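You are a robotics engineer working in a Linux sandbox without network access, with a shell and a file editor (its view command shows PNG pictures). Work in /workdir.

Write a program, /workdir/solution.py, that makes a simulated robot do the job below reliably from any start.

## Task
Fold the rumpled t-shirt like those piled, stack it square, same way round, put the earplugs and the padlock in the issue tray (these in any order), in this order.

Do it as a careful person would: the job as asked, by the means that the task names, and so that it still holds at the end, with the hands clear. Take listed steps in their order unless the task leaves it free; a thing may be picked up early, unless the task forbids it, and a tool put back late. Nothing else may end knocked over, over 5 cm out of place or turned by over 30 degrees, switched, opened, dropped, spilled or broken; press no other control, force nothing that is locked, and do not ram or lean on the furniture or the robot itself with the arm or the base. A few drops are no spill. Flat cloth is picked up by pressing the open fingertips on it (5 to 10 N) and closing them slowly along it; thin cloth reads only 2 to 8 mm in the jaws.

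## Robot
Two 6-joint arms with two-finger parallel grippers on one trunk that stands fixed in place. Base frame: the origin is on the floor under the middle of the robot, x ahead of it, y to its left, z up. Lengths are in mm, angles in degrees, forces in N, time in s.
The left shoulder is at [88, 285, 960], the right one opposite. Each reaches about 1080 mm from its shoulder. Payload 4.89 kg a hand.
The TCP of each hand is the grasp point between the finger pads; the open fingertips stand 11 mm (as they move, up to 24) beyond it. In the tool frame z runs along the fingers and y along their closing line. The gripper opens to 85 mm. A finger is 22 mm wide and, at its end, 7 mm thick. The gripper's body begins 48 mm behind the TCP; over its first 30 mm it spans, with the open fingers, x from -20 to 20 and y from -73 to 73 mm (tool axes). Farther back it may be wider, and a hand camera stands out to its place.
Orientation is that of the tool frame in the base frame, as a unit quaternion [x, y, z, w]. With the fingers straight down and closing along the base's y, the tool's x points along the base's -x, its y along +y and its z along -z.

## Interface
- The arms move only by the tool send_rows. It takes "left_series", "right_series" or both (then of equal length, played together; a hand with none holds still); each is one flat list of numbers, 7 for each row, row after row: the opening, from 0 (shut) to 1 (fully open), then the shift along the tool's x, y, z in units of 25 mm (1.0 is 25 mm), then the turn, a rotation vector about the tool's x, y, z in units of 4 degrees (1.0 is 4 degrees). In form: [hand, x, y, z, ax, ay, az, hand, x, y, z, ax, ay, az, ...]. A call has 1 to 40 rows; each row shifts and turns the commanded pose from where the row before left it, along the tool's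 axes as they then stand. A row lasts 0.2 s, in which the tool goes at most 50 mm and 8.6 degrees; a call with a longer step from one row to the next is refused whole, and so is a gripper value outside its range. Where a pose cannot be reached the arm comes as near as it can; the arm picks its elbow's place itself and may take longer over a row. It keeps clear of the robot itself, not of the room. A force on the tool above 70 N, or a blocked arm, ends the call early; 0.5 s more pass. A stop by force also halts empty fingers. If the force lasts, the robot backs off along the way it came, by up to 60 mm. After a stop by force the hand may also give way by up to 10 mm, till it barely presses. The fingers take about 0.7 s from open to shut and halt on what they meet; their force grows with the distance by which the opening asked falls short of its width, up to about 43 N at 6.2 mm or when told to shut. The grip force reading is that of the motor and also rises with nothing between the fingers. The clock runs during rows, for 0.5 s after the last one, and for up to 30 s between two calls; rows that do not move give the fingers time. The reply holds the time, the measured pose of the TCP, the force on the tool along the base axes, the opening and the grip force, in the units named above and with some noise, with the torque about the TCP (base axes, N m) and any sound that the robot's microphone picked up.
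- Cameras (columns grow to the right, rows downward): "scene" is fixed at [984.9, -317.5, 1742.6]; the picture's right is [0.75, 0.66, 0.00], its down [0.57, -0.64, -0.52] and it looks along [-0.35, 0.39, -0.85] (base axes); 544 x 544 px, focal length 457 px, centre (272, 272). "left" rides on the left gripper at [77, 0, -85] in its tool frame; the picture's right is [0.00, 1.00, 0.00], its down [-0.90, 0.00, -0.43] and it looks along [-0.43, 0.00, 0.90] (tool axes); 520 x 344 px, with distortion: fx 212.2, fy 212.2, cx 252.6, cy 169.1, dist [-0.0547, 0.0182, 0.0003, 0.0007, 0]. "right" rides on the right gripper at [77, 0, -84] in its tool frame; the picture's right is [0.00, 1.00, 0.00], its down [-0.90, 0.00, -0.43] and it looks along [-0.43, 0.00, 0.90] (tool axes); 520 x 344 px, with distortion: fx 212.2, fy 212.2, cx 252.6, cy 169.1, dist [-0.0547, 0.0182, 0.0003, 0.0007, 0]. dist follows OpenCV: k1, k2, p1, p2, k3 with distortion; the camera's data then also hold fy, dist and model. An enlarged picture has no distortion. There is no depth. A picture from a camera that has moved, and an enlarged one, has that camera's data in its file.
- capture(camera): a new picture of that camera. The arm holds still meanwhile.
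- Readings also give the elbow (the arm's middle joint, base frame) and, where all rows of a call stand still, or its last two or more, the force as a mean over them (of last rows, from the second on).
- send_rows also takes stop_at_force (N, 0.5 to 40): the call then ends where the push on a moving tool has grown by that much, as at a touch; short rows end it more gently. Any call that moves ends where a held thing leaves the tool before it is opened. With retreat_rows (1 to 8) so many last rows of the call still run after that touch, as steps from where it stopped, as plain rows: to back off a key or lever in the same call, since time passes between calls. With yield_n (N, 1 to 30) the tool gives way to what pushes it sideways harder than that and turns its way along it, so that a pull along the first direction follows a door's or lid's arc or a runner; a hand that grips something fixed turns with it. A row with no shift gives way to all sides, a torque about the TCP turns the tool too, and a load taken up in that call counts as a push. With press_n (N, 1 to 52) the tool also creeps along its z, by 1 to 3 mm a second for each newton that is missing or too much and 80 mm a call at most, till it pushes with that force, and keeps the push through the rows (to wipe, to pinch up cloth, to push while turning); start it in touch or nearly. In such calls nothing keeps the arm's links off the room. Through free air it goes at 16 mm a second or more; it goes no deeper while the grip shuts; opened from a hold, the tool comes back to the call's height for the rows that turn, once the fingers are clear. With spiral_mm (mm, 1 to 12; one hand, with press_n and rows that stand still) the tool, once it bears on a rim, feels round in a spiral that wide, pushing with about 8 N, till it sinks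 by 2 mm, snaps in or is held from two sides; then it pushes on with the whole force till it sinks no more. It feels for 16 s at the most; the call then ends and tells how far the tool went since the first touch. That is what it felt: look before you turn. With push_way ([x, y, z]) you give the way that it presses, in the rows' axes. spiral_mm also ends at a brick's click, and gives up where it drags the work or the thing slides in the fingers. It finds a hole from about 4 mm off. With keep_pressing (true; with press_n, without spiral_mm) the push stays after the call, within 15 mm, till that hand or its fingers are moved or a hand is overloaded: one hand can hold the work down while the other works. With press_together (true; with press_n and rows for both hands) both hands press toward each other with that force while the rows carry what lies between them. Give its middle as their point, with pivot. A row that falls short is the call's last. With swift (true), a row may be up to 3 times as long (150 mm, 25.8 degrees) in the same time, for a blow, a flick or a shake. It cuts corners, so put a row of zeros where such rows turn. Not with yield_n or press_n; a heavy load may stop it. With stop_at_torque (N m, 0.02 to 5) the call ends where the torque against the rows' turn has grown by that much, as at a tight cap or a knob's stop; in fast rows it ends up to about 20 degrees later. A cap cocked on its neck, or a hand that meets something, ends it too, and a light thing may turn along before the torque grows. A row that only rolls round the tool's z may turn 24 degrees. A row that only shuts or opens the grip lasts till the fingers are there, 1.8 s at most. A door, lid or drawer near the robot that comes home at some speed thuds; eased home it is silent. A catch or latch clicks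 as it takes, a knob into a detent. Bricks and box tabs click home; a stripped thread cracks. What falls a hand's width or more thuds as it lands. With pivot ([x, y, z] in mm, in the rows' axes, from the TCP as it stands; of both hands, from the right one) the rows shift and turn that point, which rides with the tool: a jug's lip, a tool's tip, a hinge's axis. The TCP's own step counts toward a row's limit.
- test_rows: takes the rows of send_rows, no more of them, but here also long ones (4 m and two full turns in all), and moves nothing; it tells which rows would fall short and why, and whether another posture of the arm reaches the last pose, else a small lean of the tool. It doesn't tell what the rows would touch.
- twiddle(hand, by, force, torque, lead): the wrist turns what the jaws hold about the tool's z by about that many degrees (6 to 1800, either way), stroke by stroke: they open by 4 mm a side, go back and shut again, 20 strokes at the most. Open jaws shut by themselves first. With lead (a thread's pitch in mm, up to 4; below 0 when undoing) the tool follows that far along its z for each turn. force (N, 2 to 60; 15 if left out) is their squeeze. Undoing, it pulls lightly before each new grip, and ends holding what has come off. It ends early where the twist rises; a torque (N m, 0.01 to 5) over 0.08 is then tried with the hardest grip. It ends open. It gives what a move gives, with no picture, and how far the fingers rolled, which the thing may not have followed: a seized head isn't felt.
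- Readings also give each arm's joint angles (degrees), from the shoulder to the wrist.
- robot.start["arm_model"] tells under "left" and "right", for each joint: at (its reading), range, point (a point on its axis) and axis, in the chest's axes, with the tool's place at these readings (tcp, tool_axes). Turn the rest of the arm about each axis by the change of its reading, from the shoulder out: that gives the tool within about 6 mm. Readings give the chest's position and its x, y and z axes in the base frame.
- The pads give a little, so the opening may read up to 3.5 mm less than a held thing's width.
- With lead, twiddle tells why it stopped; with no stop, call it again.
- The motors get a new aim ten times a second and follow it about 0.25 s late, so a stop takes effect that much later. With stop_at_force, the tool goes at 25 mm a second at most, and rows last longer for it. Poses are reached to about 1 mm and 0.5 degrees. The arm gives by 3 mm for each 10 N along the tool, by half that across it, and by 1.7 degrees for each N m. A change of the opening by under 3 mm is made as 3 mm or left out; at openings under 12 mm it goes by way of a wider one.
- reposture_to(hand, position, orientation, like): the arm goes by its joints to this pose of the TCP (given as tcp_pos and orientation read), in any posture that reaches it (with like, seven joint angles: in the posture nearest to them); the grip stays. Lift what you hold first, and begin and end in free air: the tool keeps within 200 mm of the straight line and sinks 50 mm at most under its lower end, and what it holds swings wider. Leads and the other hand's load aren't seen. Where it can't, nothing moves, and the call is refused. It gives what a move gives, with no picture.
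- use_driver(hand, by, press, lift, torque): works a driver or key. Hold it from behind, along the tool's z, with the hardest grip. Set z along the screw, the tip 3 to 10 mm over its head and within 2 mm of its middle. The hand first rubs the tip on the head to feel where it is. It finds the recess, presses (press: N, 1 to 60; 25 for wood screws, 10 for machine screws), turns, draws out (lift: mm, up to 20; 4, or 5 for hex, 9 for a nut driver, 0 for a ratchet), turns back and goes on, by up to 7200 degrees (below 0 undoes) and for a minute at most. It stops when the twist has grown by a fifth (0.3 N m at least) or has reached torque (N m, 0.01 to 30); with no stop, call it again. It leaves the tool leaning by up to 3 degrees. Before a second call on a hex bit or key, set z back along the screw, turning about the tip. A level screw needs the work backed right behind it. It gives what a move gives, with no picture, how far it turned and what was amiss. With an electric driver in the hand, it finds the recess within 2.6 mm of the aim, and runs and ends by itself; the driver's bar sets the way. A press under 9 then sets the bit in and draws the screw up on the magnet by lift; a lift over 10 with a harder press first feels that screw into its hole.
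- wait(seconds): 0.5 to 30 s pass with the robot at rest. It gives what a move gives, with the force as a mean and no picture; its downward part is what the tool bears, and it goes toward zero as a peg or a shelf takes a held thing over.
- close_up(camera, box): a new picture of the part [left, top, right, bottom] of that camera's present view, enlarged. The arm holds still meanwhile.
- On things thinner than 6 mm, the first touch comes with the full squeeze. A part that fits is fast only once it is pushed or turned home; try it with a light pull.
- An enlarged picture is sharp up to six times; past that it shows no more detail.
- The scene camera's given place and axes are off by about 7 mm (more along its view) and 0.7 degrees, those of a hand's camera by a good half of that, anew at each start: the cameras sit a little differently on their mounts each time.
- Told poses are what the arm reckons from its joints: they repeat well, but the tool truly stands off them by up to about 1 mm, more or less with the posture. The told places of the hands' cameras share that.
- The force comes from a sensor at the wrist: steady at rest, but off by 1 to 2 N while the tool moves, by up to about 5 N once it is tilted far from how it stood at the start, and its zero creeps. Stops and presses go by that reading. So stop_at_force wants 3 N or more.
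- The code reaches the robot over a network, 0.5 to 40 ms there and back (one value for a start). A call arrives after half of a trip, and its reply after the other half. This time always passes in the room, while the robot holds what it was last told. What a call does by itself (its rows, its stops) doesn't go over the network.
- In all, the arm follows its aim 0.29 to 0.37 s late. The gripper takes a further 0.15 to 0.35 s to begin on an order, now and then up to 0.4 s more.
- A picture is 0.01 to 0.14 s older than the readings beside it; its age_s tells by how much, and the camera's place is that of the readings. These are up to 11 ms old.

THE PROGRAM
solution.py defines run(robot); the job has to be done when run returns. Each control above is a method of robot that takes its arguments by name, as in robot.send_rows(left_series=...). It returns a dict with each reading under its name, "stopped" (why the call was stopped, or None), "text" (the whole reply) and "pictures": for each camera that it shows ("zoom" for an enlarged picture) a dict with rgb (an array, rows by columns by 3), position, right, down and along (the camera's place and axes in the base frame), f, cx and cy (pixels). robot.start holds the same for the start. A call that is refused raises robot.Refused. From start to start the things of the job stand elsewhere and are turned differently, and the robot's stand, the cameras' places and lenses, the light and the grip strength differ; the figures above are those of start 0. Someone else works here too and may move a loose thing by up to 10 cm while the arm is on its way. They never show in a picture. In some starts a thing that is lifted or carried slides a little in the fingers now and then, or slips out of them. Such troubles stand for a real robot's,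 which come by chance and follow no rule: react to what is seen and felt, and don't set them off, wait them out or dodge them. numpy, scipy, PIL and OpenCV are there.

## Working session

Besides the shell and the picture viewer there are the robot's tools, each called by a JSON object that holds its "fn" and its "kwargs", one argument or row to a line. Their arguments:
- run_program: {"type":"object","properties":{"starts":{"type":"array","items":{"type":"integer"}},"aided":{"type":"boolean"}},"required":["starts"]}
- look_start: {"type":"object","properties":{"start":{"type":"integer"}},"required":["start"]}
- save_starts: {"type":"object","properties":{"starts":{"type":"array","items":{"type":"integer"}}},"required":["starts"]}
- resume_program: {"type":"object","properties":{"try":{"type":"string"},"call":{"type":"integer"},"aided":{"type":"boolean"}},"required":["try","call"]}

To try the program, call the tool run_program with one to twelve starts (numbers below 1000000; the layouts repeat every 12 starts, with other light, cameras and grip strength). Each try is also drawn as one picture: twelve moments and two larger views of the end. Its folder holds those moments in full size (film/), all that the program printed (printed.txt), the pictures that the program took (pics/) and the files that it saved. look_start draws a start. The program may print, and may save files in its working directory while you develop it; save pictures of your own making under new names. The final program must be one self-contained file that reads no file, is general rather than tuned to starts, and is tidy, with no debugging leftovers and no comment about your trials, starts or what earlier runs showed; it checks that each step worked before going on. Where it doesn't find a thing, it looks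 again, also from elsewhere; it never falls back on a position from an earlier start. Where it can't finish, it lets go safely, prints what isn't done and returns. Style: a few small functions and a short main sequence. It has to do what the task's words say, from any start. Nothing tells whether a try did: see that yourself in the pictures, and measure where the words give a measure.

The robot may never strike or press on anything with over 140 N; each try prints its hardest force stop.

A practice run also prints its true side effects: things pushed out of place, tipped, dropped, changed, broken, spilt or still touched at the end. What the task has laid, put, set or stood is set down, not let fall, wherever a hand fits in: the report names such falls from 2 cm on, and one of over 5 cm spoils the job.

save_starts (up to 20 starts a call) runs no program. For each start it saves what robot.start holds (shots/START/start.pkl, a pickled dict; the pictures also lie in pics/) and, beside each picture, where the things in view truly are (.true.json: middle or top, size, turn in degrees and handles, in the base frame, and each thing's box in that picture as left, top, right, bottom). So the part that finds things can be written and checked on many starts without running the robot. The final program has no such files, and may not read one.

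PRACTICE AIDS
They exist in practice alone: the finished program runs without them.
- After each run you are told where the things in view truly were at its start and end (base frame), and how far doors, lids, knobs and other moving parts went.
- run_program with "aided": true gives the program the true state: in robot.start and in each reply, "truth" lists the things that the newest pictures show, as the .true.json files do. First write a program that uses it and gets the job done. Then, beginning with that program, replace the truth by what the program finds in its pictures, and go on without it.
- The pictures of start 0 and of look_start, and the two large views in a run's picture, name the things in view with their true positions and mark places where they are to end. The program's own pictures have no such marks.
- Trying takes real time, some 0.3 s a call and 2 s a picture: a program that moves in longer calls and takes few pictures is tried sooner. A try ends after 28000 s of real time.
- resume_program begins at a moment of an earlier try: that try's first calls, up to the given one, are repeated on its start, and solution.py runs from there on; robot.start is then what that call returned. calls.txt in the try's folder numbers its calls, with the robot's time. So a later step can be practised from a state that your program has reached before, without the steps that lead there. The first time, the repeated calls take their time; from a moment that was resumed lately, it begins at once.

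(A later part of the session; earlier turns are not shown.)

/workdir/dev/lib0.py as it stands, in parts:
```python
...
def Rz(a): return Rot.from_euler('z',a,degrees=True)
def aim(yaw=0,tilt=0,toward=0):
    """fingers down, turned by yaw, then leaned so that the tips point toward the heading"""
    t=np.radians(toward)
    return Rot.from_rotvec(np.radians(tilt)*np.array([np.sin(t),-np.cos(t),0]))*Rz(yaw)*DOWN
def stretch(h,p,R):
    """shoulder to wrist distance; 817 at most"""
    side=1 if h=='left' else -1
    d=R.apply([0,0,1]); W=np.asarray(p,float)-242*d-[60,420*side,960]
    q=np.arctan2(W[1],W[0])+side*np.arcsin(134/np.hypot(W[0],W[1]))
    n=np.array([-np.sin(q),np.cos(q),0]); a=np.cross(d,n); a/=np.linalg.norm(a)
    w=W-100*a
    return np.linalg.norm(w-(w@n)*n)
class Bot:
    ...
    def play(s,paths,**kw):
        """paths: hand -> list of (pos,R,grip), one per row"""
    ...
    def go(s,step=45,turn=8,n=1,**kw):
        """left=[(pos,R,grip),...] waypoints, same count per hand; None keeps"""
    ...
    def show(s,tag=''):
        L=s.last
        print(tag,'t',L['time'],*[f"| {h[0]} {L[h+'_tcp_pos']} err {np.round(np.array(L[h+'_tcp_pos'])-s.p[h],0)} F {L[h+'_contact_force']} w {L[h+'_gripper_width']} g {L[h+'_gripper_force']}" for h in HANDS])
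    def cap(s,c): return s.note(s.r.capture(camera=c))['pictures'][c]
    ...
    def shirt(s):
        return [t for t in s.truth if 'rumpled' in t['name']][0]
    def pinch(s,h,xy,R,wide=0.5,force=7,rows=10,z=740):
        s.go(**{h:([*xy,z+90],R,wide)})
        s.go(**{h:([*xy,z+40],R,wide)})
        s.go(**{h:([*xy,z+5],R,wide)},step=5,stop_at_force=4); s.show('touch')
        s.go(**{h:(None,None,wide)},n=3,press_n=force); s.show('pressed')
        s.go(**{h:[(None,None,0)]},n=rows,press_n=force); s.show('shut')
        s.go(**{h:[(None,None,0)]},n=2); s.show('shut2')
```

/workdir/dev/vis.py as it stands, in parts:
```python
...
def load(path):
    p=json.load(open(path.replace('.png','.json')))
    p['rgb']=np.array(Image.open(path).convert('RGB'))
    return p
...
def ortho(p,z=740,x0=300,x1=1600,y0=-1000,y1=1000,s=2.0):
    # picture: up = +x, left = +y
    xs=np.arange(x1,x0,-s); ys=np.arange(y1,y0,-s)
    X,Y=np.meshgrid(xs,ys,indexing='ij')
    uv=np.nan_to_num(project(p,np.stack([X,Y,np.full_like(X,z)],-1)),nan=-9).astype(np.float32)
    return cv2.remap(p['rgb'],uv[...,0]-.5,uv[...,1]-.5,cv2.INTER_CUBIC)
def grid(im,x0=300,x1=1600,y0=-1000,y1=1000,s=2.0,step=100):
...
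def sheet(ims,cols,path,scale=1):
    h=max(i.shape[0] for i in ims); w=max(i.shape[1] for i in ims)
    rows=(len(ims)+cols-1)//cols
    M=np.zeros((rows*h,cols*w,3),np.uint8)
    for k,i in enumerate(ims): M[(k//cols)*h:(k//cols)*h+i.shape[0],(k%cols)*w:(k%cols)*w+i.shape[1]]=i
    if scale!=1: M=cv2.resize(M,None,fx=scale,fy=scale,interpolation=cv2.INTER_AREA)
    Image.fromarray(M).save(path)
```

```bash
cd /workdir; cat > dev/show.py <<'EOF'
import sys,glob,os; sys.path.insert(0,'/workdir/dev')
from vis import *
# usage: show.py [run prefix] [first] [last] [cols] [scale]
a=sys.argv[1:]
runs=sorted(glob.glob('/workdir/runs/*'),key=lambda p:int(os.path.basename(p).split('_')[0]))
run=runs[-1] if not a or a[0]=='-' else glob.glob('/workdir/runs/'+a[0]+'*')[0]
lo=int(a[1]) if len(a)>1 else 1; hi=int(a[2]) if len(a)>2 else 99999
cols=int(a[3]) if len(a)>3 else 3; sc=float(a[4]) if len(a)>4 else 1
ims=[]
for f in sorted(glob.glob(run+'/pics/*png')):
    b=os.path.basename(f); k=int(b.split('_')[0])
    if lo<=k<=hi and (len(a)<6 or any(w in b for w in a[5].split(','))):
        im=np.array(Image.open(f).convert('RGB')); cv2.putText(im,b[:-4],(4,16),0,.6,(255,255,0),2); ims.append(im)
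print(run,len(ims))
sheet(ims,cols,'/workdir/pics/t.png',sc)
EOF
python3 dev/show.py; cat runs/$(ls runs | tail -1)/printed.txt
```

```text
/workdir/runs/003_start8 6
774.122062544415 816.7639437082346
stopped: stopped in row 5 (left hand): the force on the tool changed by as much as was asked; the commanded pose now lies on the row's line, as far along as the tool got
touch t 5.8 | l [650.5, 197.2, 766.1] err [0. 0. 0.] F [-0.3, 0.8, 2.4] w 42.8 g 0.0 | r [599.9, -401.0, 1100.3] err [0. 0. 0.] F [0.6, -0.4, -0.9] w 85.2 g 0.1
pressed t 7.1 | l [650.2, 197.4, 765.6] err [0. 0. 0.] F [0.7, 0.2, 5.8] w 43.2 g 0.4 | r [599.8, -401.0, 1100.4] err [0. 0. 0.] F [0.3, -0.5, -0.7] w 85.2 g 0.1
shut t 14.7 | l [650.2, 196.5, 767.8] err [0. 0. 0.] F [0.8, -0.5, 6.7] w 3.6 g 15.7 | r [599.8, -401.0, 1100.4] err [0. 0. 0.] F [0.4, -0.8, -0.9] w 85.2 g 0.0
shut2 t 15.8 | l [650.2, 196.5, 767.8] err [0. 0. 0.] F [1.0, -0.9, 6.5] w 3.6 g 15.8 | r [599.8, -401.0, 1100.4] err [0. 0. 0.] F [0.3, -0.2, -1.0] w 85.2 g 0.1
109.93934988975525
 t 17.3 | l [650.0, 197.1, 863.9] err [-0.  1. -4.] F [0.1, 0.5, -0.8] w 3.6 g 15.7 | r [599.9, -400.9, 1100.3] err [ 0.  0. -0.] F [0.3, 0.2, -0.4] w 85.2 g 0.1
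123.90923714637756
 t 20.4 | l [600.8, 99.8, 1245.2] err [ 1. -0. -5.] F [0.2, 0.1, -1.6] w 3.2 g 14.7 | r [600.0, -401.0, 1100.2] err [ 0.  0. -0.] F [0.2, 0.1, -0.7] w 85.2 g 0.1
 t 22.5 | l [451.5, 99.5, 1395.3] err [ 2. -0. -5.] F [1.6, -1.2, 0.1] w 3.2 g 15.1 | r [600.1, -401.0, 1100.2] err [ 0.  0. -0.] F [0.9, 0.5, 0.0] w 85.2 g 0.1
 t 26.2 | l [451.2, 98.7, 1395.8] err [ 1. -1. -4.] F [0.8, -1.0, 0.5] w 3.2 g 15.0 | r [450.7, -399.5, 999.7] err [ 1.  0. -0.] F [-2.3, -0.5, 0.7] w 85.2 g 0.0
191.82250595092773 {'name': 'rumpled orange t-shirt', 'centre': [495.0, 100.0, 1126.0], 'corners': [[496.0, 220.0, 1194.0], [468.0, 222.0, 1221.0], [435.0, 18.0, 1003.0], [587.0, 28.0, 886.0]], 'top_z': 1400.0, 'own_corners': [[444.0, 103.0, 1368.0], [480.0, 132.0, 921.0], [520.0, 95.0, 803.0], [458.0, 140.0, 1223.0]], 'lies_open': 0.07, 'neck': [490.0, 141.0, 1042.0]}
```

View /workdir/pics/t.png

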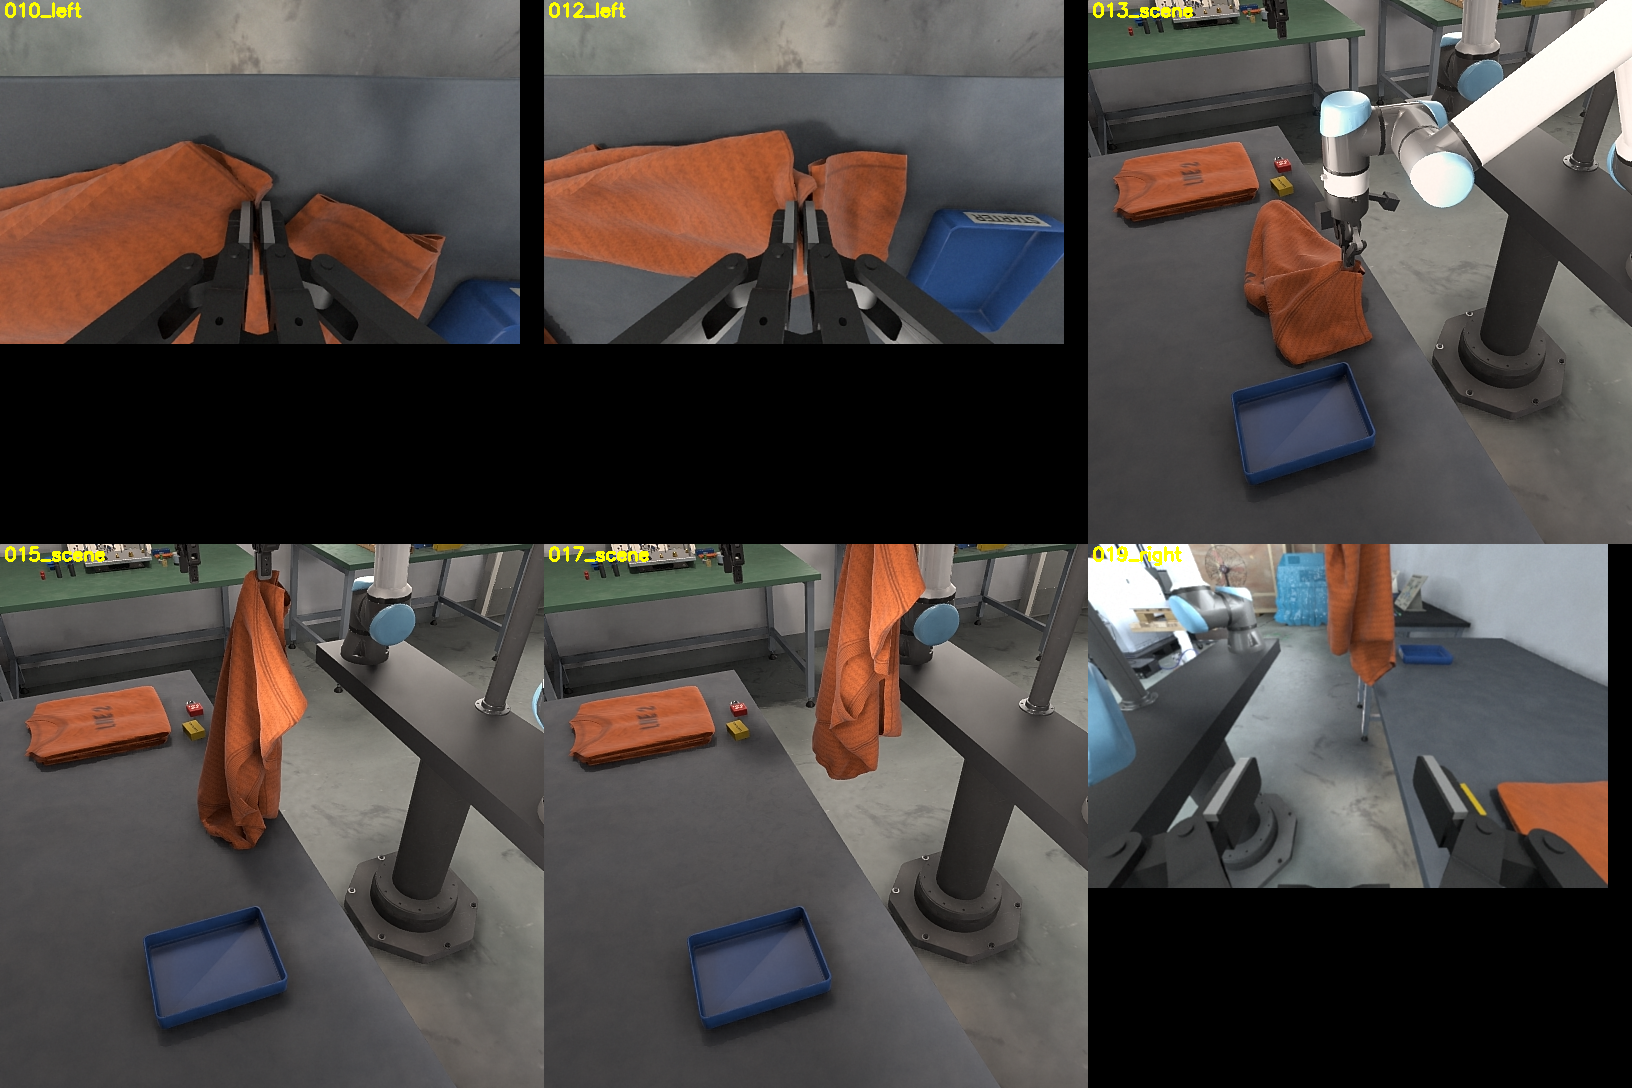

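```bash
cd /workdir; which gcc cc g++ clang tcc rustc; python3 -c "import numba" ; python3 -c "import mujoco"; python3 -c "import matplotlib"; python3 -c "import skimage"; python3 -V; cat runs/003_start8/calls.txt | tr '\n' ';'; python3 -c "
import sys; sys.path.insert(0,'dev')
from vis import *
a=np.array(Image.open('runs/002_start8/pics/004_zoom.png').convert('RGB'))[100:347,0:400]
b=np.array(Image.open('runs/003_start8/pics/013_scene.png').convert('RGB'))[190:380,130:320]
c=np.array(Image.open('runs/002_start8/pics/011_zoom.png').convert('RGB'))[130:340,0:210]
d=np.array(Image.open('runs/003_start8/pics/015_scene.png').convert('RGB'))[10:320,170:340]
f=lambda a,k:cv2.resize(a,None,fx=k,fy=k,interpolation=cv2.INTER_CUBIC)
sheet([f(a,2.4),f(b,3.2),f(c,3),f(d,2.1)],2,'pics/t.png')"
```

```text
Python 3.13.15
1 1.3 s send_rows;2 3.2 s send_rows;3 4.2 s send_rows;4 5.8 s send_rows;5 7.1 s send_rows;6 14.7 s send_rows;7 15.8 s send_rows;8 15.8 s capture;9 17.3 s send_rows;10 17.3 s capture;11 17.4 s capture;12 20.4 s send_rows;13 20.5 s capture;14 22.5 s send_rows;15 22.6 s capture;16 26.2 s send_rows;17 26.2 s capture;which: no gcc in (/usr/local/sbin:/usr/local/bin:/usr/sbin:/usr/bin:/sbin:/bin)
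which: no cc in (/usr/local/sbin:/usr/local/bin:/usr/sbin:/usr/bin:/sbin:/bin)
which: no g++ in (/usr/local/sbin:/usr/local/bin:/usr/sbin:/usr/bin:/sbin:/bin)
which: no clang in (/usr/local/sbin:/usr/local/bin:/usr/sbin:/usr/bin:/sbin:/bin)
which: no tcc in (/usr/local/sbin:/usr/local/bin:/usr/sbin:/usr/bin:/sbin:/bin)
which: no rustc in (/usr/local/sbin:/usr/local/bin:/usr/sbin:/usr/bin:/sbin:/bin)
Traceback (most recent call last):
  File "<string>", line 1, in <module>
    import numba
ModuleNotFoundError: No module named 'numba'
Traceback (most recent call last):
  File "<string>", line 1, in <module>
    import matplotlib
ModuleNotFoundError: No module named 'matplotlib'
Traceback (most recent call last):
  File "<string>", line 1, in <module>
    import skimage
ModuleNotFoundError: No module named 'skimage'
```

View /workdir/pics/t.png

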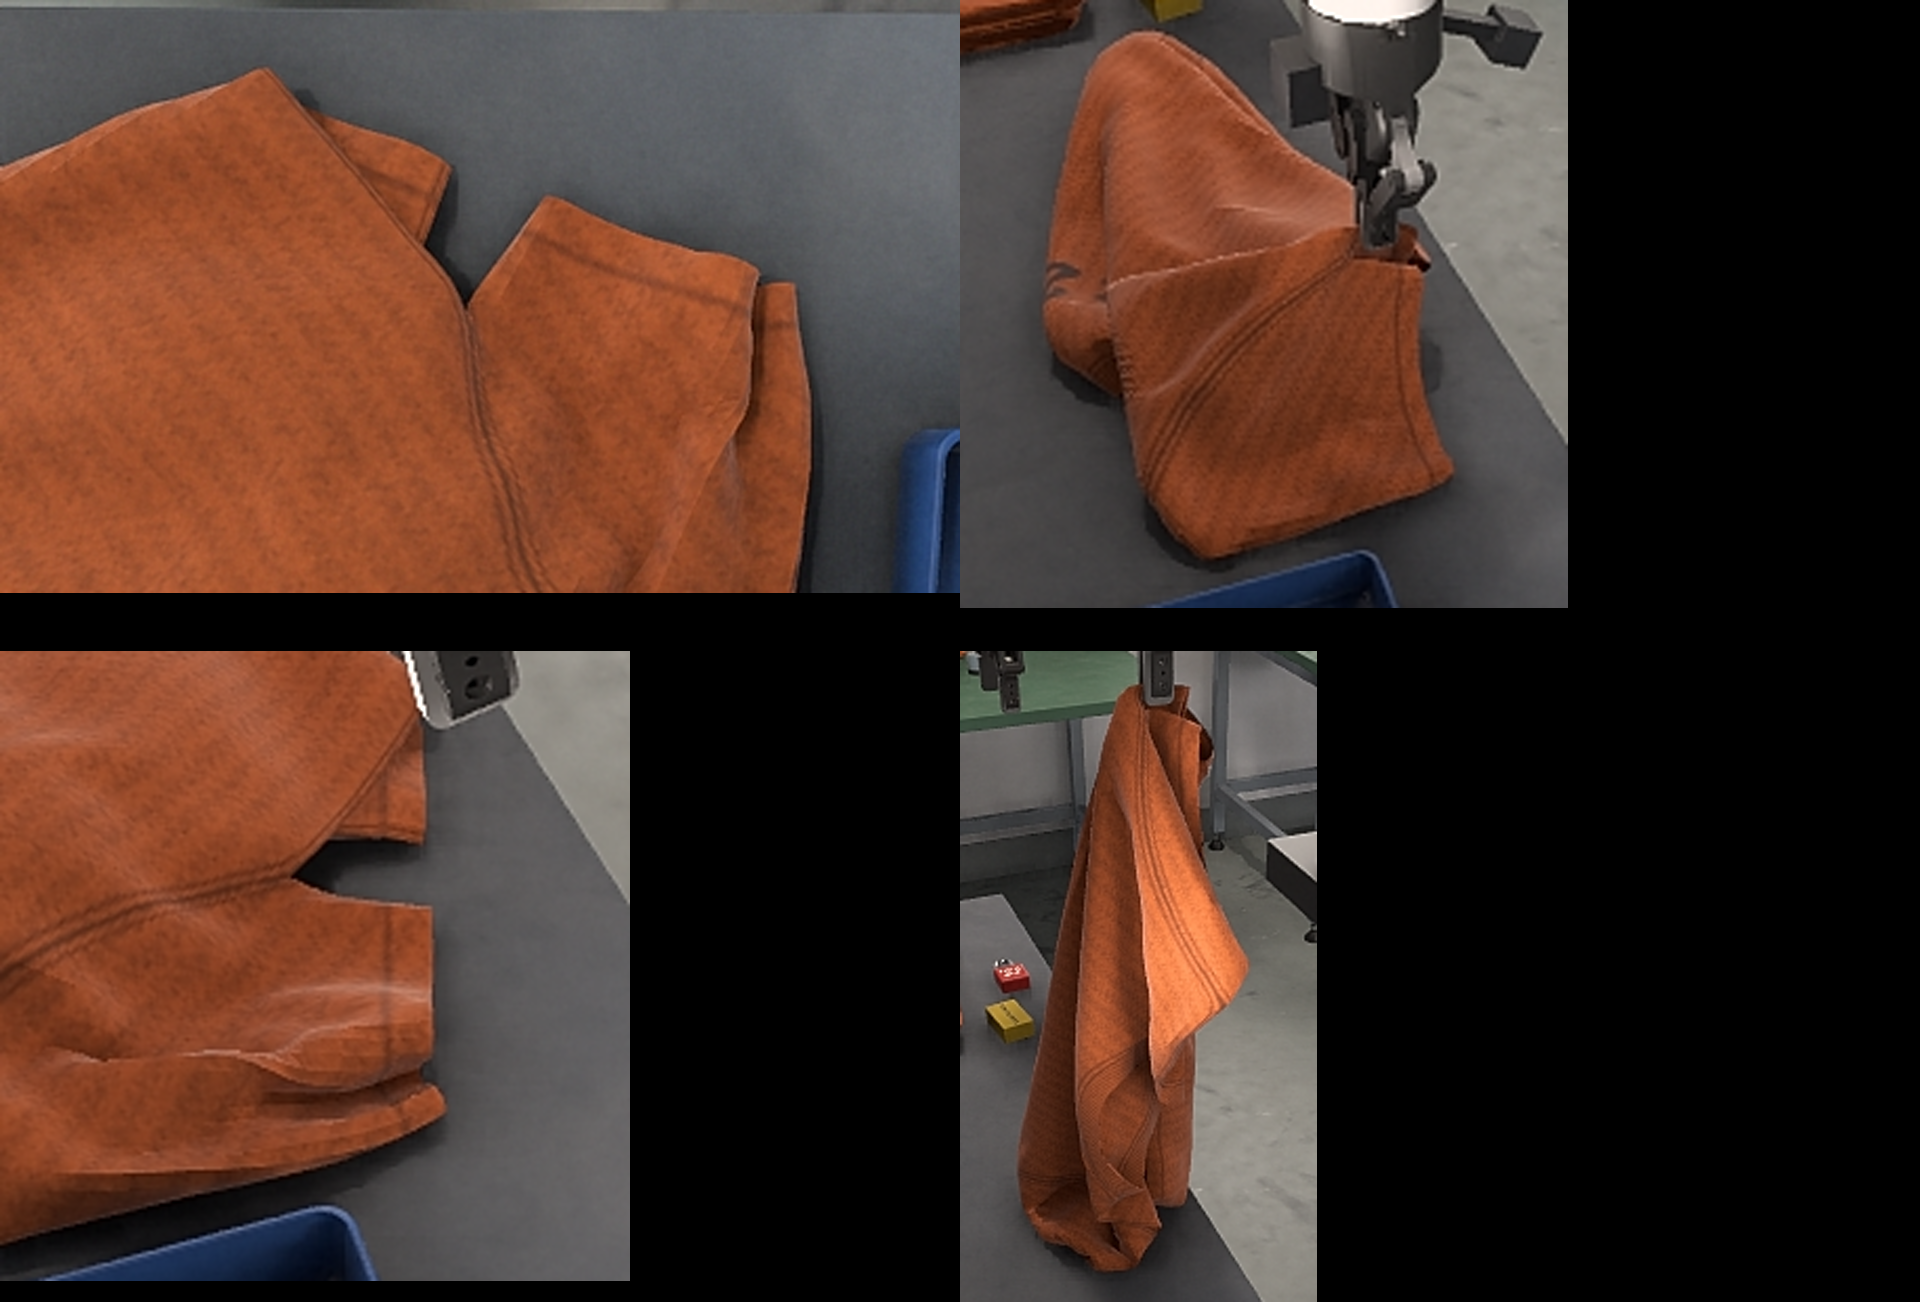

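```bash
cd /workdir; python3 -c "
import sys; sys.path.insert(0,'dev')
from vis import *
kw=dict(x0=560,x1=900,y0=-220,y1=380,s=0.5)
p=load('runs/002_start8/pics/002_left.png')
o=grid(ortho(p,z=748,**kw),step=50,**kw)
for q in [[628.0, 205.0, 743.0], [730.0, 20.0, 755.0], [690.0, 140.0, 741.0], [698.0, 311.0, 741.0],[763.0, 168.0, 742.0]]:
    cv2.circle(o,(int((380-q[1])*2),int((900-q[0])*2)),5,(0,255,0),2)
Image.fromarray(o).save('pics/t.png')"
```

```text
(no output)
```

View /workdir/pics/t.png

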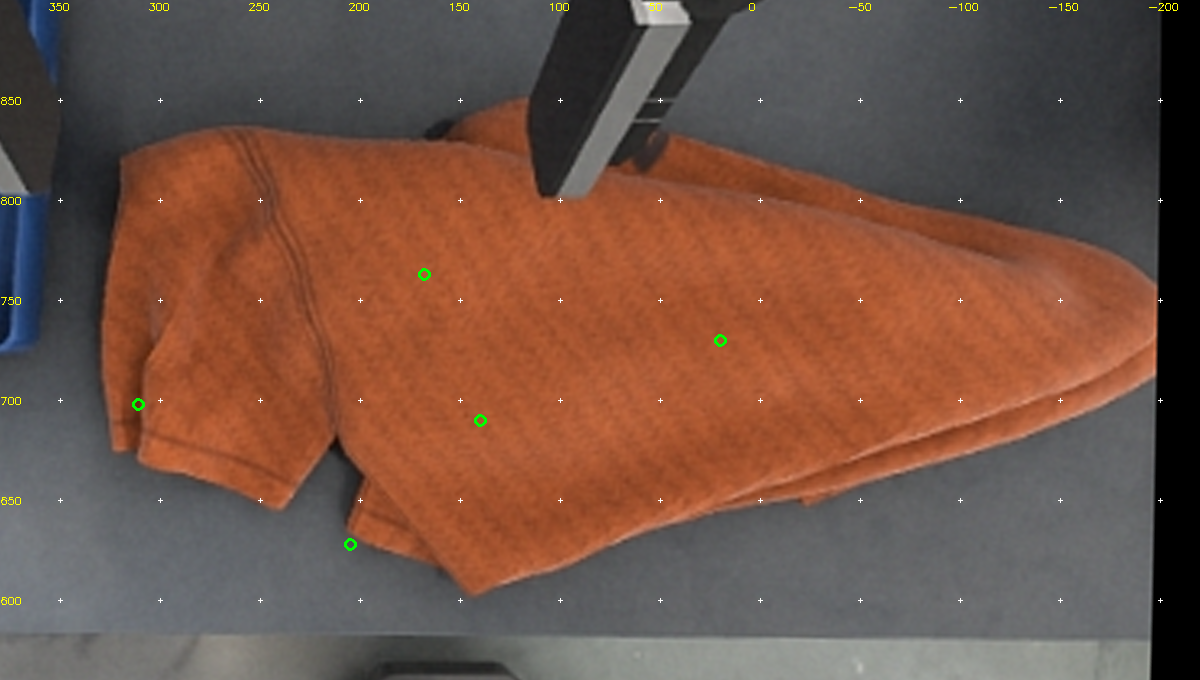

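```bash
cd /workdir; python3 - <<'EOF'
s=open('dev/lib0.py').read()
i=s.index("    def pinch(")
s=s[:i]+'''    def pinch(s,h,xy,R,wide=0.5,force=7,rows=8,z=740):
        s.go(**{h:[([*xy,z+90],R,wide),([*xy,z+36],R,wide)]})
        s.go(**{h:([*xy,z+5],R,wide)},step=5,stop_at_force=4); s.show('touch')
        p=s.p[h].copy()
        s.play({h:[(p+[0,0,.3*(i+1)],R,max(0,wide*(1-(i+1)/rows))) for i in range(rows+2)]},press_n=force); s.show('shut')
    def lean(s,h,p,yaw=0,least=0):
        side=1 if h=='left' else -1
        head=np.degrees(np.arctan2(p[1]-420*side,p[0]-60))
        for t in range(least,75,3):
            R=aim(yaw,t,head)
            if stretch(h,p,R)<805: return R
        print('out of reach',h,p); return R
def rigid(A,B):
    A,B=np.array(A)[:,:2],np.array(B)[:,:2]
    a=(A-A.mean(0))@[1,1j]; b=(B-B.mean(0))@[1,1j]
    r=(b*a.conj()).sum(); r/=abs(r)
    def f(p):
        q=((np.array(p)-A.mean(0))@[1,1j])*r
        return np.array([q.real,q.imag])+B.mean(0)
    return f,np.degrees(np.angle(r))
OWN8=[[628.0, 205.0, 743.0], [730.0, 20.0, 755.0], [690.0, 140.0, 741.0], [698.0, 311.0, 741.0]]
CENT={0:(859,139),1:(867,0),2:(821,0),3:(771,103),4:(777,-17),5:(726,194),6:(846,115),7:(792,136),8:(728,80),9:(886,98),10:(855,205),11:(774,-9)}
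EDGE={0:622,1:668,2:632,3:585,4:570,5:575,6:625,7:622,8:575,9:675,10:660,11:578}
def which(b): return min(CENT,key=lambda k:np.hypot(*(np.array(CENT[k])-b.shirt()['centre'][:2])))
'''
open('dev/lib0.py','w').write(s)
EOF
cat > dev/e1.py <<'EOF'
import time
def run(robot):
    b=Bot(robot); t0=time.time(); print(time.strftime('%H:%M:%S'))
    k=which(b); xe=EDGE[k]
    T,ang=rigid(OWN8,b.shirt()['own_corners'])
    g=T([700,300]) if k in (7,10) else T([805,275])
    b.go(right=([560,-200,1050],aim()))
    b.pinch('left',g,b.lean('left',[*g,830],ang+(0 if k in (7,10) else 90)),wide=.55)
    p=b.p['left']
    b.go(left=[(p+[0,0,120],),([p[0]-20,p[1]+120,1020],)],step=35); b.show()
    b.cap('scene'); b.cap('right'); print(b.shirt())
    H=np.array(b.shirt()['own_corners'][0])[:2]
    d=Rz(ang).apply([20,-14,0])[:2]
    b.pinch('right',H+d,b.lean('right',[*(H+d),830],ang+0),wide=.45)
    b.cap('right')
    yc=CENT[k][1]
    b.go(right=(b.p['right']+[0,0,100],),step=35)
    b.go(left=([xe-50,yc+250,1300],aim(0,20,0)),right=([xe-50,yc-250,1300],aim(0,20,0)),step=35); b.show()
    b.go(left=([xe-150,yc+290,1200],aim(0,0,0)),right=([xe-150,yc-290,1200],aim(0,0,0)),step=35); b.show()
    b.cap('scene'); print(b.shirt())
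    b.go(left=(b.p['left']+[0,100,0],),right=(b.p['right']-[0,100,0],),step=5,stop_at_force=3); b.show('stretched')
    b.cap('scene'); print(b.shirt())
    yl,yr=b.p['left'][1]-5,b.p['right'][1]+5
    b.go(left=([xe-100,yl,900],),right=([xe-100,yr,900],),step=35)
    b.cap('scene')
    L=[xe+380,yl,830]; R=[xe+380,yr,830]
    b.go(left=[([xe,yl,830],),(L,b.lean('left',L))],right=[([xe,yr,830],),(R,b.lean('right',R))],step=30); b.show()
    b.cap('scene'); print(b.shirt())
    b.go(left=(None,None,.5),right=(None,None,.5))
    b.go(left=([650,450,1100],aim()),right=([650,-250,1100],aim()))
    b.cap('scene'); b.cap('left'); b.cap('right'); print(b.shirt())
    print(time.time()-t0)
EOF
cat dev/lib0.py dev/e1.py > solution.py
```

```text
(no output)
```

{"fn": "run_program", "kwargs": {
  "starts": [7,0,5],
  "aided": true
}}

```text
start 7: the program ran to its end; ended at 53 s after 26 calls; force stops 0; side effects: none; picture: runs/004_start7/film.png
truly, at the start (base frame, mm): rumpled orange t-shirt middle [792.0, 136.0, 759.0], its own corners (two of the hem, then the upper outer ends) [[678.0, 249.0, 743.0], [802.0, 76.0, 755.0], [748.0, 191.0, 741.0], [736.0, 361.0, 741.0]], the middle of its top edge [817.0, 227.0, 742.0], 25% lying open; earplugs middle [675.0, -257.0, 751.0], turned 127.0 degrees; issue tray top [770.0, 555.0, 744.0], turned -90.0 degrees; padlock middle [686.0, -355.0, 750.0], turned -174.0 degrees
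truly, at the end (base frame, mm): rumpled orange t-shirt middle [800.0, -216.0, 775.0], its own corners (two of the hem, then the upper outer ends) [[775.0, -191.0, 775.0], [605.0, -229.0, 744.0], [597.0, -209.0, 666.0], [739.0, -176.0, 772.0]], the middle of its top edge [655.0, -243.0, 742.0], 23% lying open; issue tray top [770.0, 555.0, 744.0], turned -90.0 degrees; padlock middle [686.0, -355.0, 750.0], turned -174.0 degrees; issue tray middle [770.0, 555.0, 757.0], turned -90.0 degrees; folded orange t-shirt middle [922.0, -350.0, 769.0], turned -87.0 degrees
5] err [0. 0. 0.] F [0.0, -1.1, -1.1] w 6.0 g 8.1 | r [676.1, 303.0, 772.4] err [0. 0. 0.] F [-0.2, 0.8, 2.5] w 38.4 g 0.0
shut t 30.6 | l [718.8, 470.0, 1016.6] err [0. 0. 0.] F [0.1, -0.7, -1.5] w 6.0 g 8.4 | r [677.7, 303.7, 770.3] err [0. 0. 0.] F [-0.5, -0.7, 5.8] w 4.0 g 15.3
stopped: stopped in row 15 (left hand): the held thing left the tool; the commanded pose is now the measured one
 t 35.4 | l [600.7, 402.0, 1245.6] err [0. 0. 0.] F [-0.4, -0.7, 1.1] w 0.0 g 34.9 | r [593.0, -35.1, 1212.1] err [0. 0. 0.] F [0.0, 0.0, -1.7] w 3.2 g 43.1
 t 37.0 | l [472.5, 425.8, 1199.1] err [ 0. -0. -1.] F [-0.1, 0.4, 0.1] w 0.0 g 34.0 | r [472.4, -154.2, 1199.5] err [ 0. -0. -0.] F [0.2, 0.4, -1.4] w 3.2 g 43.2
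{'name': 'rumpled orange t-shirt', 'centre': [466.0, -161.0, 936.0], 'corners': [[480.0, -62.0, 865.0], [359.0, -150.0, 896.0], [460.0, -278.0, 827.0], [546.0, -131.0, 867.0]], 'top_z': 1198.0, 'own_corners': [[460.0, -151.0, 903.0], [409.0, -182.0, 741.0], [477.0, -196.0, 664.0], [364.0, -138.0, 884.0]], 'lies_open': 0.08, 'neck': [539.0, -135.0, 790.0]}
stretched t 41.6 | l [472.8, 526.0, 1199.5] err [ 1.  0. -0.] F [0.2, 0.0, 0.4] w 0.0 g 35.0 | r [472.7, -254.1, 1199.9] err [ 1. -0. -0.] F [0.1, 0.2, -1.1] w 3.2 g 42.6
{'name': 'rumpled orange t-shirt', 'centre': [488.0, -253.0, 935.0], 'corners': [[504.0, -151.0, 871.0], [392.0, -218.0, 883.0], [479.0, -362.0, 832.0], [586.0, -234.0, 796.0]], 'top_z': 1198.0, 'own_corners': [[487.0, -243.0, 902.0], [428.0, -269.0, 736.0], [524.0, -284.0, 663.0], [396.0, -218.0, 874.0]], 'lies_open': 0.09, 'neck': [582.0, -225.0, 798.0]}
 t 48.2 | l [1003.2, 521.2, 831.9] err [1. 0. 2.] F [-0.3, -0.5, 1.2] w 0.0 g 34.7 | r [1002.0, -248.9, 831.2] err [0. 0. 1.] F [-0.8, 0.0, -0.3] w 3.2 g 42.9
{'name': 'rumpled orange t-shirt', 'centre': [800.0, -217.0, 777.0], 'corners': [[1010.0, -206.0, 818.0], [611.0, -96.0, 748.0], [610.0, -290.0, 737.0], [1026.0, -261.0, 800.0]], 'top_z': 835.0, 'own_corners': [[776.0, -192.0, 776.0], [605.0, -229.0, 744.0], [594.0, -209.0, 668.0], [739.0, -177.0, 773.0]], 'lies_open': 0.23, 'neck': [655.0, -243.0, 742.0]}
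{'name': 'rumpled orange t-shirt', 'centre': [800.0, -216.0, 775.0], 'corners': [[1029.0, -196.0, 797.0], [611.0, -96.0, 748.0], [610.0, -290.0, 737.0], [1031.0, -248.0, 794.0]], 'top_z': 821.0, 'own_corners': [[775.0, -191.0, 775.0], [605.0, -229.0, 744.0], [597.0, -209.0, 666.0], [739.0, -176.0, 772.0]], 'lies_open': 0.23, 'neck': [655.0, -243.0, 742.0]}
384.94784903526306

start 0: the program ran to its end; ended at 51 s after 26 calls; force stops 0; side effects: none; picture: runs/004_start0/film.png
truly, at the start (base frame, mm): rumpled orange t-shirt middle [859.0, 139.0, 759.0], its own corners (two of the hem, then the upper outer ends) [[758.0, 264.0, 743.0], [861.0, 79.0, 755.0], [821.0, 199.0, 741.0], [827.0, 369.0, 741.0]], the middle of its top edge [894.0, 227.0, 742.0], 26% lying open; earplugs middle [666.0, -253.0, 751.0], turned -71.0 degrees; issue tray top [812.0, 546.0, 744.0], turned -70.0 degrees; padlock middle [685.0, -85.0, 750.0], turned 17.0 degrees; issue tray middle [812.0, 546.0, 757.0], turned -70.0 degrees
truly, at the end (base frame, mm): rumpled orange t-shirt middle [839.0, 206.0, 743.0], its own corners (two of the hem, then the upper outer ends) [[1012.0, -158.0, 744.0], [614.0, -132.0, 740.0], [580.0, 366.0, 673.0], [929.0, 387.0, 766.0]], the middle of its top edge [870.0, 393.0, 749.0], 71% lying open; earplugs middle [666.0, -253.0, 751.0], turned -71.0 degrees; issue tray top [812.0, 546.0, 744.0], turned -70.0 degrees; issue tray middle [812.0, 546.0, 757.0], turned -70.0 degrees; folded orange t-shirt middle [934.0, -356.0, 769.0], turned -81.0 degrees
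4, 270.9, 767.7] err [0. 0. 0.] F [-0.8, -1.8, 6.7] w 3.2 g 16.3
 t 35.7 | l [572.5, 388.4, 1299.7] err [ 0. -1. -0.] F [-0.4, -1.8, -0.4] w 4.0 g 42.2 | r [570.3, -112.3, 1292.6] err [-2. -1. -7.] F [-0.1, 1.3, -1.3] w 3.6 g 16.0
 t 37.8 | l [471.5, 425.0, 1199.1] err [-0. -4. -1.] F [0.6, -11.9, -1.0] w 4.4 g 43.2 | r [468.7, -148.4, 1193.4] err [-3.  3. -7.] F [-0.8, 11.3, -0.9] w 3.6 g 42.8
{'name': 'rumpled orange t-shirt', 'centre': [478.0, 223.0, 971.0], 'corners': [[507.0, 431.0, 1180.0], [389.0, 372.0, 939.0], [446.0, -146.0, 1173.0], [490.0, -140.0, 1164.0]], 'top_z': 1204.0, 'own_corners': [[446.0, -146.0, 1173.0], [502.0, -98.0, 716.0], [502.0, 406.0, 660.0], [463.0, 426.0, 1087.0]], 'lies_open': 0.11, 'neck': [414.0, 355.0, 1010.0]}
stopped: stopped in row 3 (left hand): the force on the tool changed by as much as was asked; the commanded pose now lies on the row's line, as far along as the tool got
stretched t 39.0 | l [471.4, 426.9, 1199.1] err [0. 0. 0.] F [0.7, -12.3, -1.4] w 4.4 g 43.2 | r [468.5, -149.7, 1193.3] err [0. 0. 0.] F [-0.8, 11.9, -0.2] w 3.6 g 42.8
{'name': 'rumpled orange t-shirt', 'centre': [470.0, 225.0, 972.0], 'corners': [[506.0, 433.0, 1180.0], [390.0, 376.0, 940.0], [446.0, -148.0, 1173.0], [489.0, -141.0, 1164.0]], 'top_z': 1204.0, 'own_corners': [[446.0, -148.0, 1173.0], [481.0, -97.0, 718.0], [490.0, 414.0, 661.0], [461.0, 427.0, 1087.0]], 'lies_open': 0.09, 'neck': [415.0, 356.0, 1010.0]}
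short: ['time: 45.7', "left joints allow a turn about the tool's z of: [160.0, -180.0]", "right joints allow a turn about the tool's z of: [160.0, -180.0]"]
 t 45.7 | l [1002.0, 422.6, 832.6] err [0. 0. 0.] F [-0.1, -13.8, 1.2] w 4.4 g 42.5 | r [1002.7, -157.9, 832.9] err [0. 0. 0.] F [-1.6, 12.3, -0.4] w 3.6 g 42.8
{'name': 'rumpled orange t-shirt', 'centre': [837.0, 216.0, 755.0], 'corners': [[1035.0, 430.0, 805.0], [617.0, 429.0, 740.0], [614.0, -132.0, 740.0], [1031.0, -147.0, 811.0]], 'top_z': 838.0, 'own_corners': [[988.0, -154.0, 807.0], [614.0, -132.0, 740.0], [579.0, 369.0, 670.0], [963.0, 432.0, 750.0]], 'lies_open': 0.68, 'neck': [867.0, 400.0, 748.0]}
{'name': 'rumpled orange t-shirt', 'centre': [839.0, 206.0, 743.0], 'corners': [[1019.0, 428.0, 780.0], [615.0, 424.0, 731.0], [614.0, -132.0, 740.0], [1043.0, -156.0, 754.0]], 'top_z': 792.0, 'own_corners': [[1012.0, -158.0, 744.0], [614.0, -132.0, 740.0], [580.0, 366.0, 673.0], [929.0, 387.0, 766.0]], 'lies_open': 0.71, 'neck': [870.0, 393.0, 749.0]}
385.27924823760986

start 5: the program ran to its end; ended at 53 s after 26 calls; force stops 0; side effects: none; picture: runs/004_start5/film.png
truly, at the start (base frame, mm): rumpled orange t-shirt middle [726.0, 194.0, 759.0], its own corners (two of the hem, then the upper outer ends) [[620.0, 313.0, 743.0], [732.0, 133.0, 755.0], [686.0, 252.0, 741.0], [685.0, 422.0, 741.0]], the middle of its top edge [757.0, 283.0, 742.0], 26% lying open; earplugs middle [621.0, -187.0, 751.0], turned -90.0 degrees; issue tray top [769.0, 557.0, 744.0], turned -72.0 degrees; padlock middle [619.0, -295.0, 750.0], turned -178.0 degrees; folded orange t-shirt middle [860.0, -294.0, 769.0], turned -92.0 degrees; issue tray middle [769.0, 557.0, 757.0], turned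 -72.0 degrees; folded orange t-shirt middle [877.0, -305.0, 749.0], turned -95.0 degrees
truly, at the end (base frame, mm): rumpled orange t-shirt middle [805.0, 272.0, 745.0], its own corners (two of the hem, then the upper outer ends) [[985.0, -24.0, 746.0], [605.0, -97.0, 742.0], [529.0, 415.0, 674.0], [901.0, 494.0, 742.0]], the middle of its top edge [824.0, 441.0, 752.0], 67% lying open; earplugs middle [621.0, -187.0, 751.0], turned -90.0 degrees; issue tray top [769.0, 557.0, 744.0], turned -72.0 degrees; padlock middle [619.0, -295.0, 750.0], turned -178.0 degrees; issue tray middle [769.0, 557.0, 757.0], turned -72.0 degrees; folded orange t-shirt middle [860.0, -294.0, 769.0], turned -92.0 degrees; folded orange t-shirt middle [877.0, -305.0, 749.0], turned -95.0 degrees
 g 7.9 | r [579.0, 316.4, 764.9] err [0. 0. 0.] F [-0.1, 0.5, 0.7] w 38.7 g 0.1
shut t 30.8 | l [772.9, 512.8, 1017.4] err [0. 0. 0.] F [0.1, -0.7, -0.4] w 5.1 g 8.5 | r [579.4, 315.9, 766.1] err [0. 0. 0.] F [0.4, -1.3, 5.5] w 4.5 g 13.1
 t 37.1 | l [525.4, 443.6, 1299.7] err [ 0. -0. -0.] F [-0.8, -2.3, -0.8] w 5.1 g 9.3 | r [528.8, -57.6, 1295.0] err [ 4. -2. -5.] F [-0.5, 2.4, -0.7] w 3.8 g 40.4
 t 39.4 | l [424.5, 480.3, 1199.3] err [-0. -4. -1.] F [1.6, -14.7, -1.1] w 4.8 g 41.2 | r [427.3, -94.0, 1195.7] err [ 2.  2. -4.] F [-1.1, 14.2, -0.3] w 4.5 g 40.8
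{'name': 'rumpled orange t-shirt', 'centre': [441.0, 268.0, 982.0], 'corners': [[461.0, 488.0, 1154.0], [352.0, 422.0, 941.0], [412.0, -95.0, 1180.0], [469.0, -74.0, 977.0]], 'top_z': 1205.0, 'own_corners': [[410.0, -93.0, 1178.0], [470.0, -57.0, 735.0], [476.0, 448.0, 666.0], [424.0, 478.0, 1085.0]], 'lies_open': 0.12, 'neck': [371.0, 413.0, 1016.0]}
stopped: stopped in row 3 (right hand): the force on the tool changed by as much as was asked; the commanded pose now lies on the row's line, as far along as the tool got
stretched t 40.6 | l [424.4, 481.6, 1199.1] err [0. 0. 0.] F [1.5, -14.9, -1.3] w 4.8 g 40.8 | r [427.4, -95.8, 1195.5] err [0. 0. 0.] F [-0.9, 14.5, -0.8] w 4.5 g 40.3
{'name': 'rumpled orange t-shirt', 'centre': [434.0, 268.0, 982.0], 'corners': [[457.0, 490.0, 1168.0], [348.0, 419.0, 943.0], [412.0, -97.0, 1180.0], [465.0, -79.0, 1020.0]], 'top_z': 1205.0, 'own_corners': [[410.0, -94.0, 1178.0], [449.0, -59.0, 736.0], [460.0, 450.0, 666.0], [424.0, 477.0, 1084.0]], 'lies_open': 0.1, 'neck': [370.0, 412.0, 1017.0]}
 t 47.5 | l [956.7, 478.3, 834.3] err [2. 2. 4.] F [0.7, -15.9, -0.1] w 4.8 g 40.5 | r [954.8, -102.0, 831.0] err [ -0. -11.   1.] F [-2.2, 16.1, -0.8] w 4.5 g 40.7
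{'name': 'rumpled orange t-shirt', 'centre': [799.0, 258.0, 758.0], 'corners': [[992.0, 481.0, 814.0], [569.0, 460.0, 740.0], [573.0, -91.0, 744.0], [984.0, -99.0, 809.0]], 'top_z': 840.0, 'own_corners': [[942.0, -100.0, 811.0], [573.0, -91.0, 744.0], [529.0, 414.0, 674.0], [912.0, 474.0, 751.0]], 'lies_open': 0.67, 'neck': [827.0, 438.0, 751.0]}
{'name': 'rumpled orange t-shirt', 'centre': [805.0, 272.0, 745.0], 'corners': [[1013.0, 520.0, 750.0], [531.0, 421.0, 686.0], [605.0, -97.0, 742.0], [1032.0, -29.0, 753.0]], 'top_z': 806.0, 'own_corners': [[985.0, -24.0, 746.0], [605.0, -97.0, 742.0], [529.0, 415.0, 674.0], [901.0, 494.0, 742.0]], 'lies_open': 0.67, 'neck': [824.0, 441.0, 752.0]}
376.20877599716187
```

```bash
cd /workdir; ls runs; for r in runs/00[456]*; do head -1 $r/printed.txt; tail -1 $r/printed.txt; done
```

```text
002_start8
003_start8
004_start0
004_start5
004_start7
10:26:10
385.27924823760986
10:26:11
376.20877599716187
10:26:12
384.94784903526306
```

```bash
cd /workdir; head -8 runs/004_start0/printed.txt | cut -c1-220; python3 dev/show.py 004_start0 1 999 4 0.85
```

```text
10:26:10
stopped: stopped in row 5 (left hand): the force on the tool changed by as much as was asked; the commanded pose now lies on the row's line, as far along as the tool got
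touch t 5.9 | l [934.7, 334.2, 765.5] err [0. 0. 0.] F [-0.3, -0.1, 2.0] w 46.4 g 0.4 | r [560.1, -199.6, 1050.1] err [0. 0. 0.] F [-0.4, 0.0, -0.1] w 85.2 g 0.0
shut t 13.7 | l [934.5, 334.3, 768.1] err [0. 0. 0.] F [-1.3, 0.1, 6.3] w 6.0 g 9.8 | r [560.0, -199.6, 1050.2] err [0. 0. 0.] F [-0.3, 0.2, -0.1] w 85.2 g 0.2
 t 16.2 | l [913.8, 453.8, 1017.0] err [-1. -0. -3.] F [-0.1, -0.3, -0.9] w 4.4 g 42.8 | r [560.3, -199.6, 1049.9] err [ 0.  0. -0.] F [-0.8, -0.4, -0.2] w 85.2 g 0.0
{'name': 'rumpled orange t-shirt', 'centre': [889.0, 261.0, 811.0], 'corners': [[913.0, 510.0, 896.0], [697.0, 284.0, 742.0], [876.0, 62.0, 744.0], [1016.0, 44.0, 759.0]], 'top_z': 1023.0, 'own_corners': [[697.0, 284.0, 
stopped: stopped in row 4 (right hand): the force on the tool changed by as much as was asked; the commanded pose now lies on the row's line, as far along as the tool got
touch t 21.1 | l [913.8, 453.6, 1017.4] err [0. 0. 0.] F [0.0, 0.1, -0.6] w 4.4 g 43.0 | r [716.5, 270.8, 769.3] err [0. 0. 0.] F [0.2, -0.1, 1.3] w 38.8 g 0.0
/workdir/runs/004_start0 10
```

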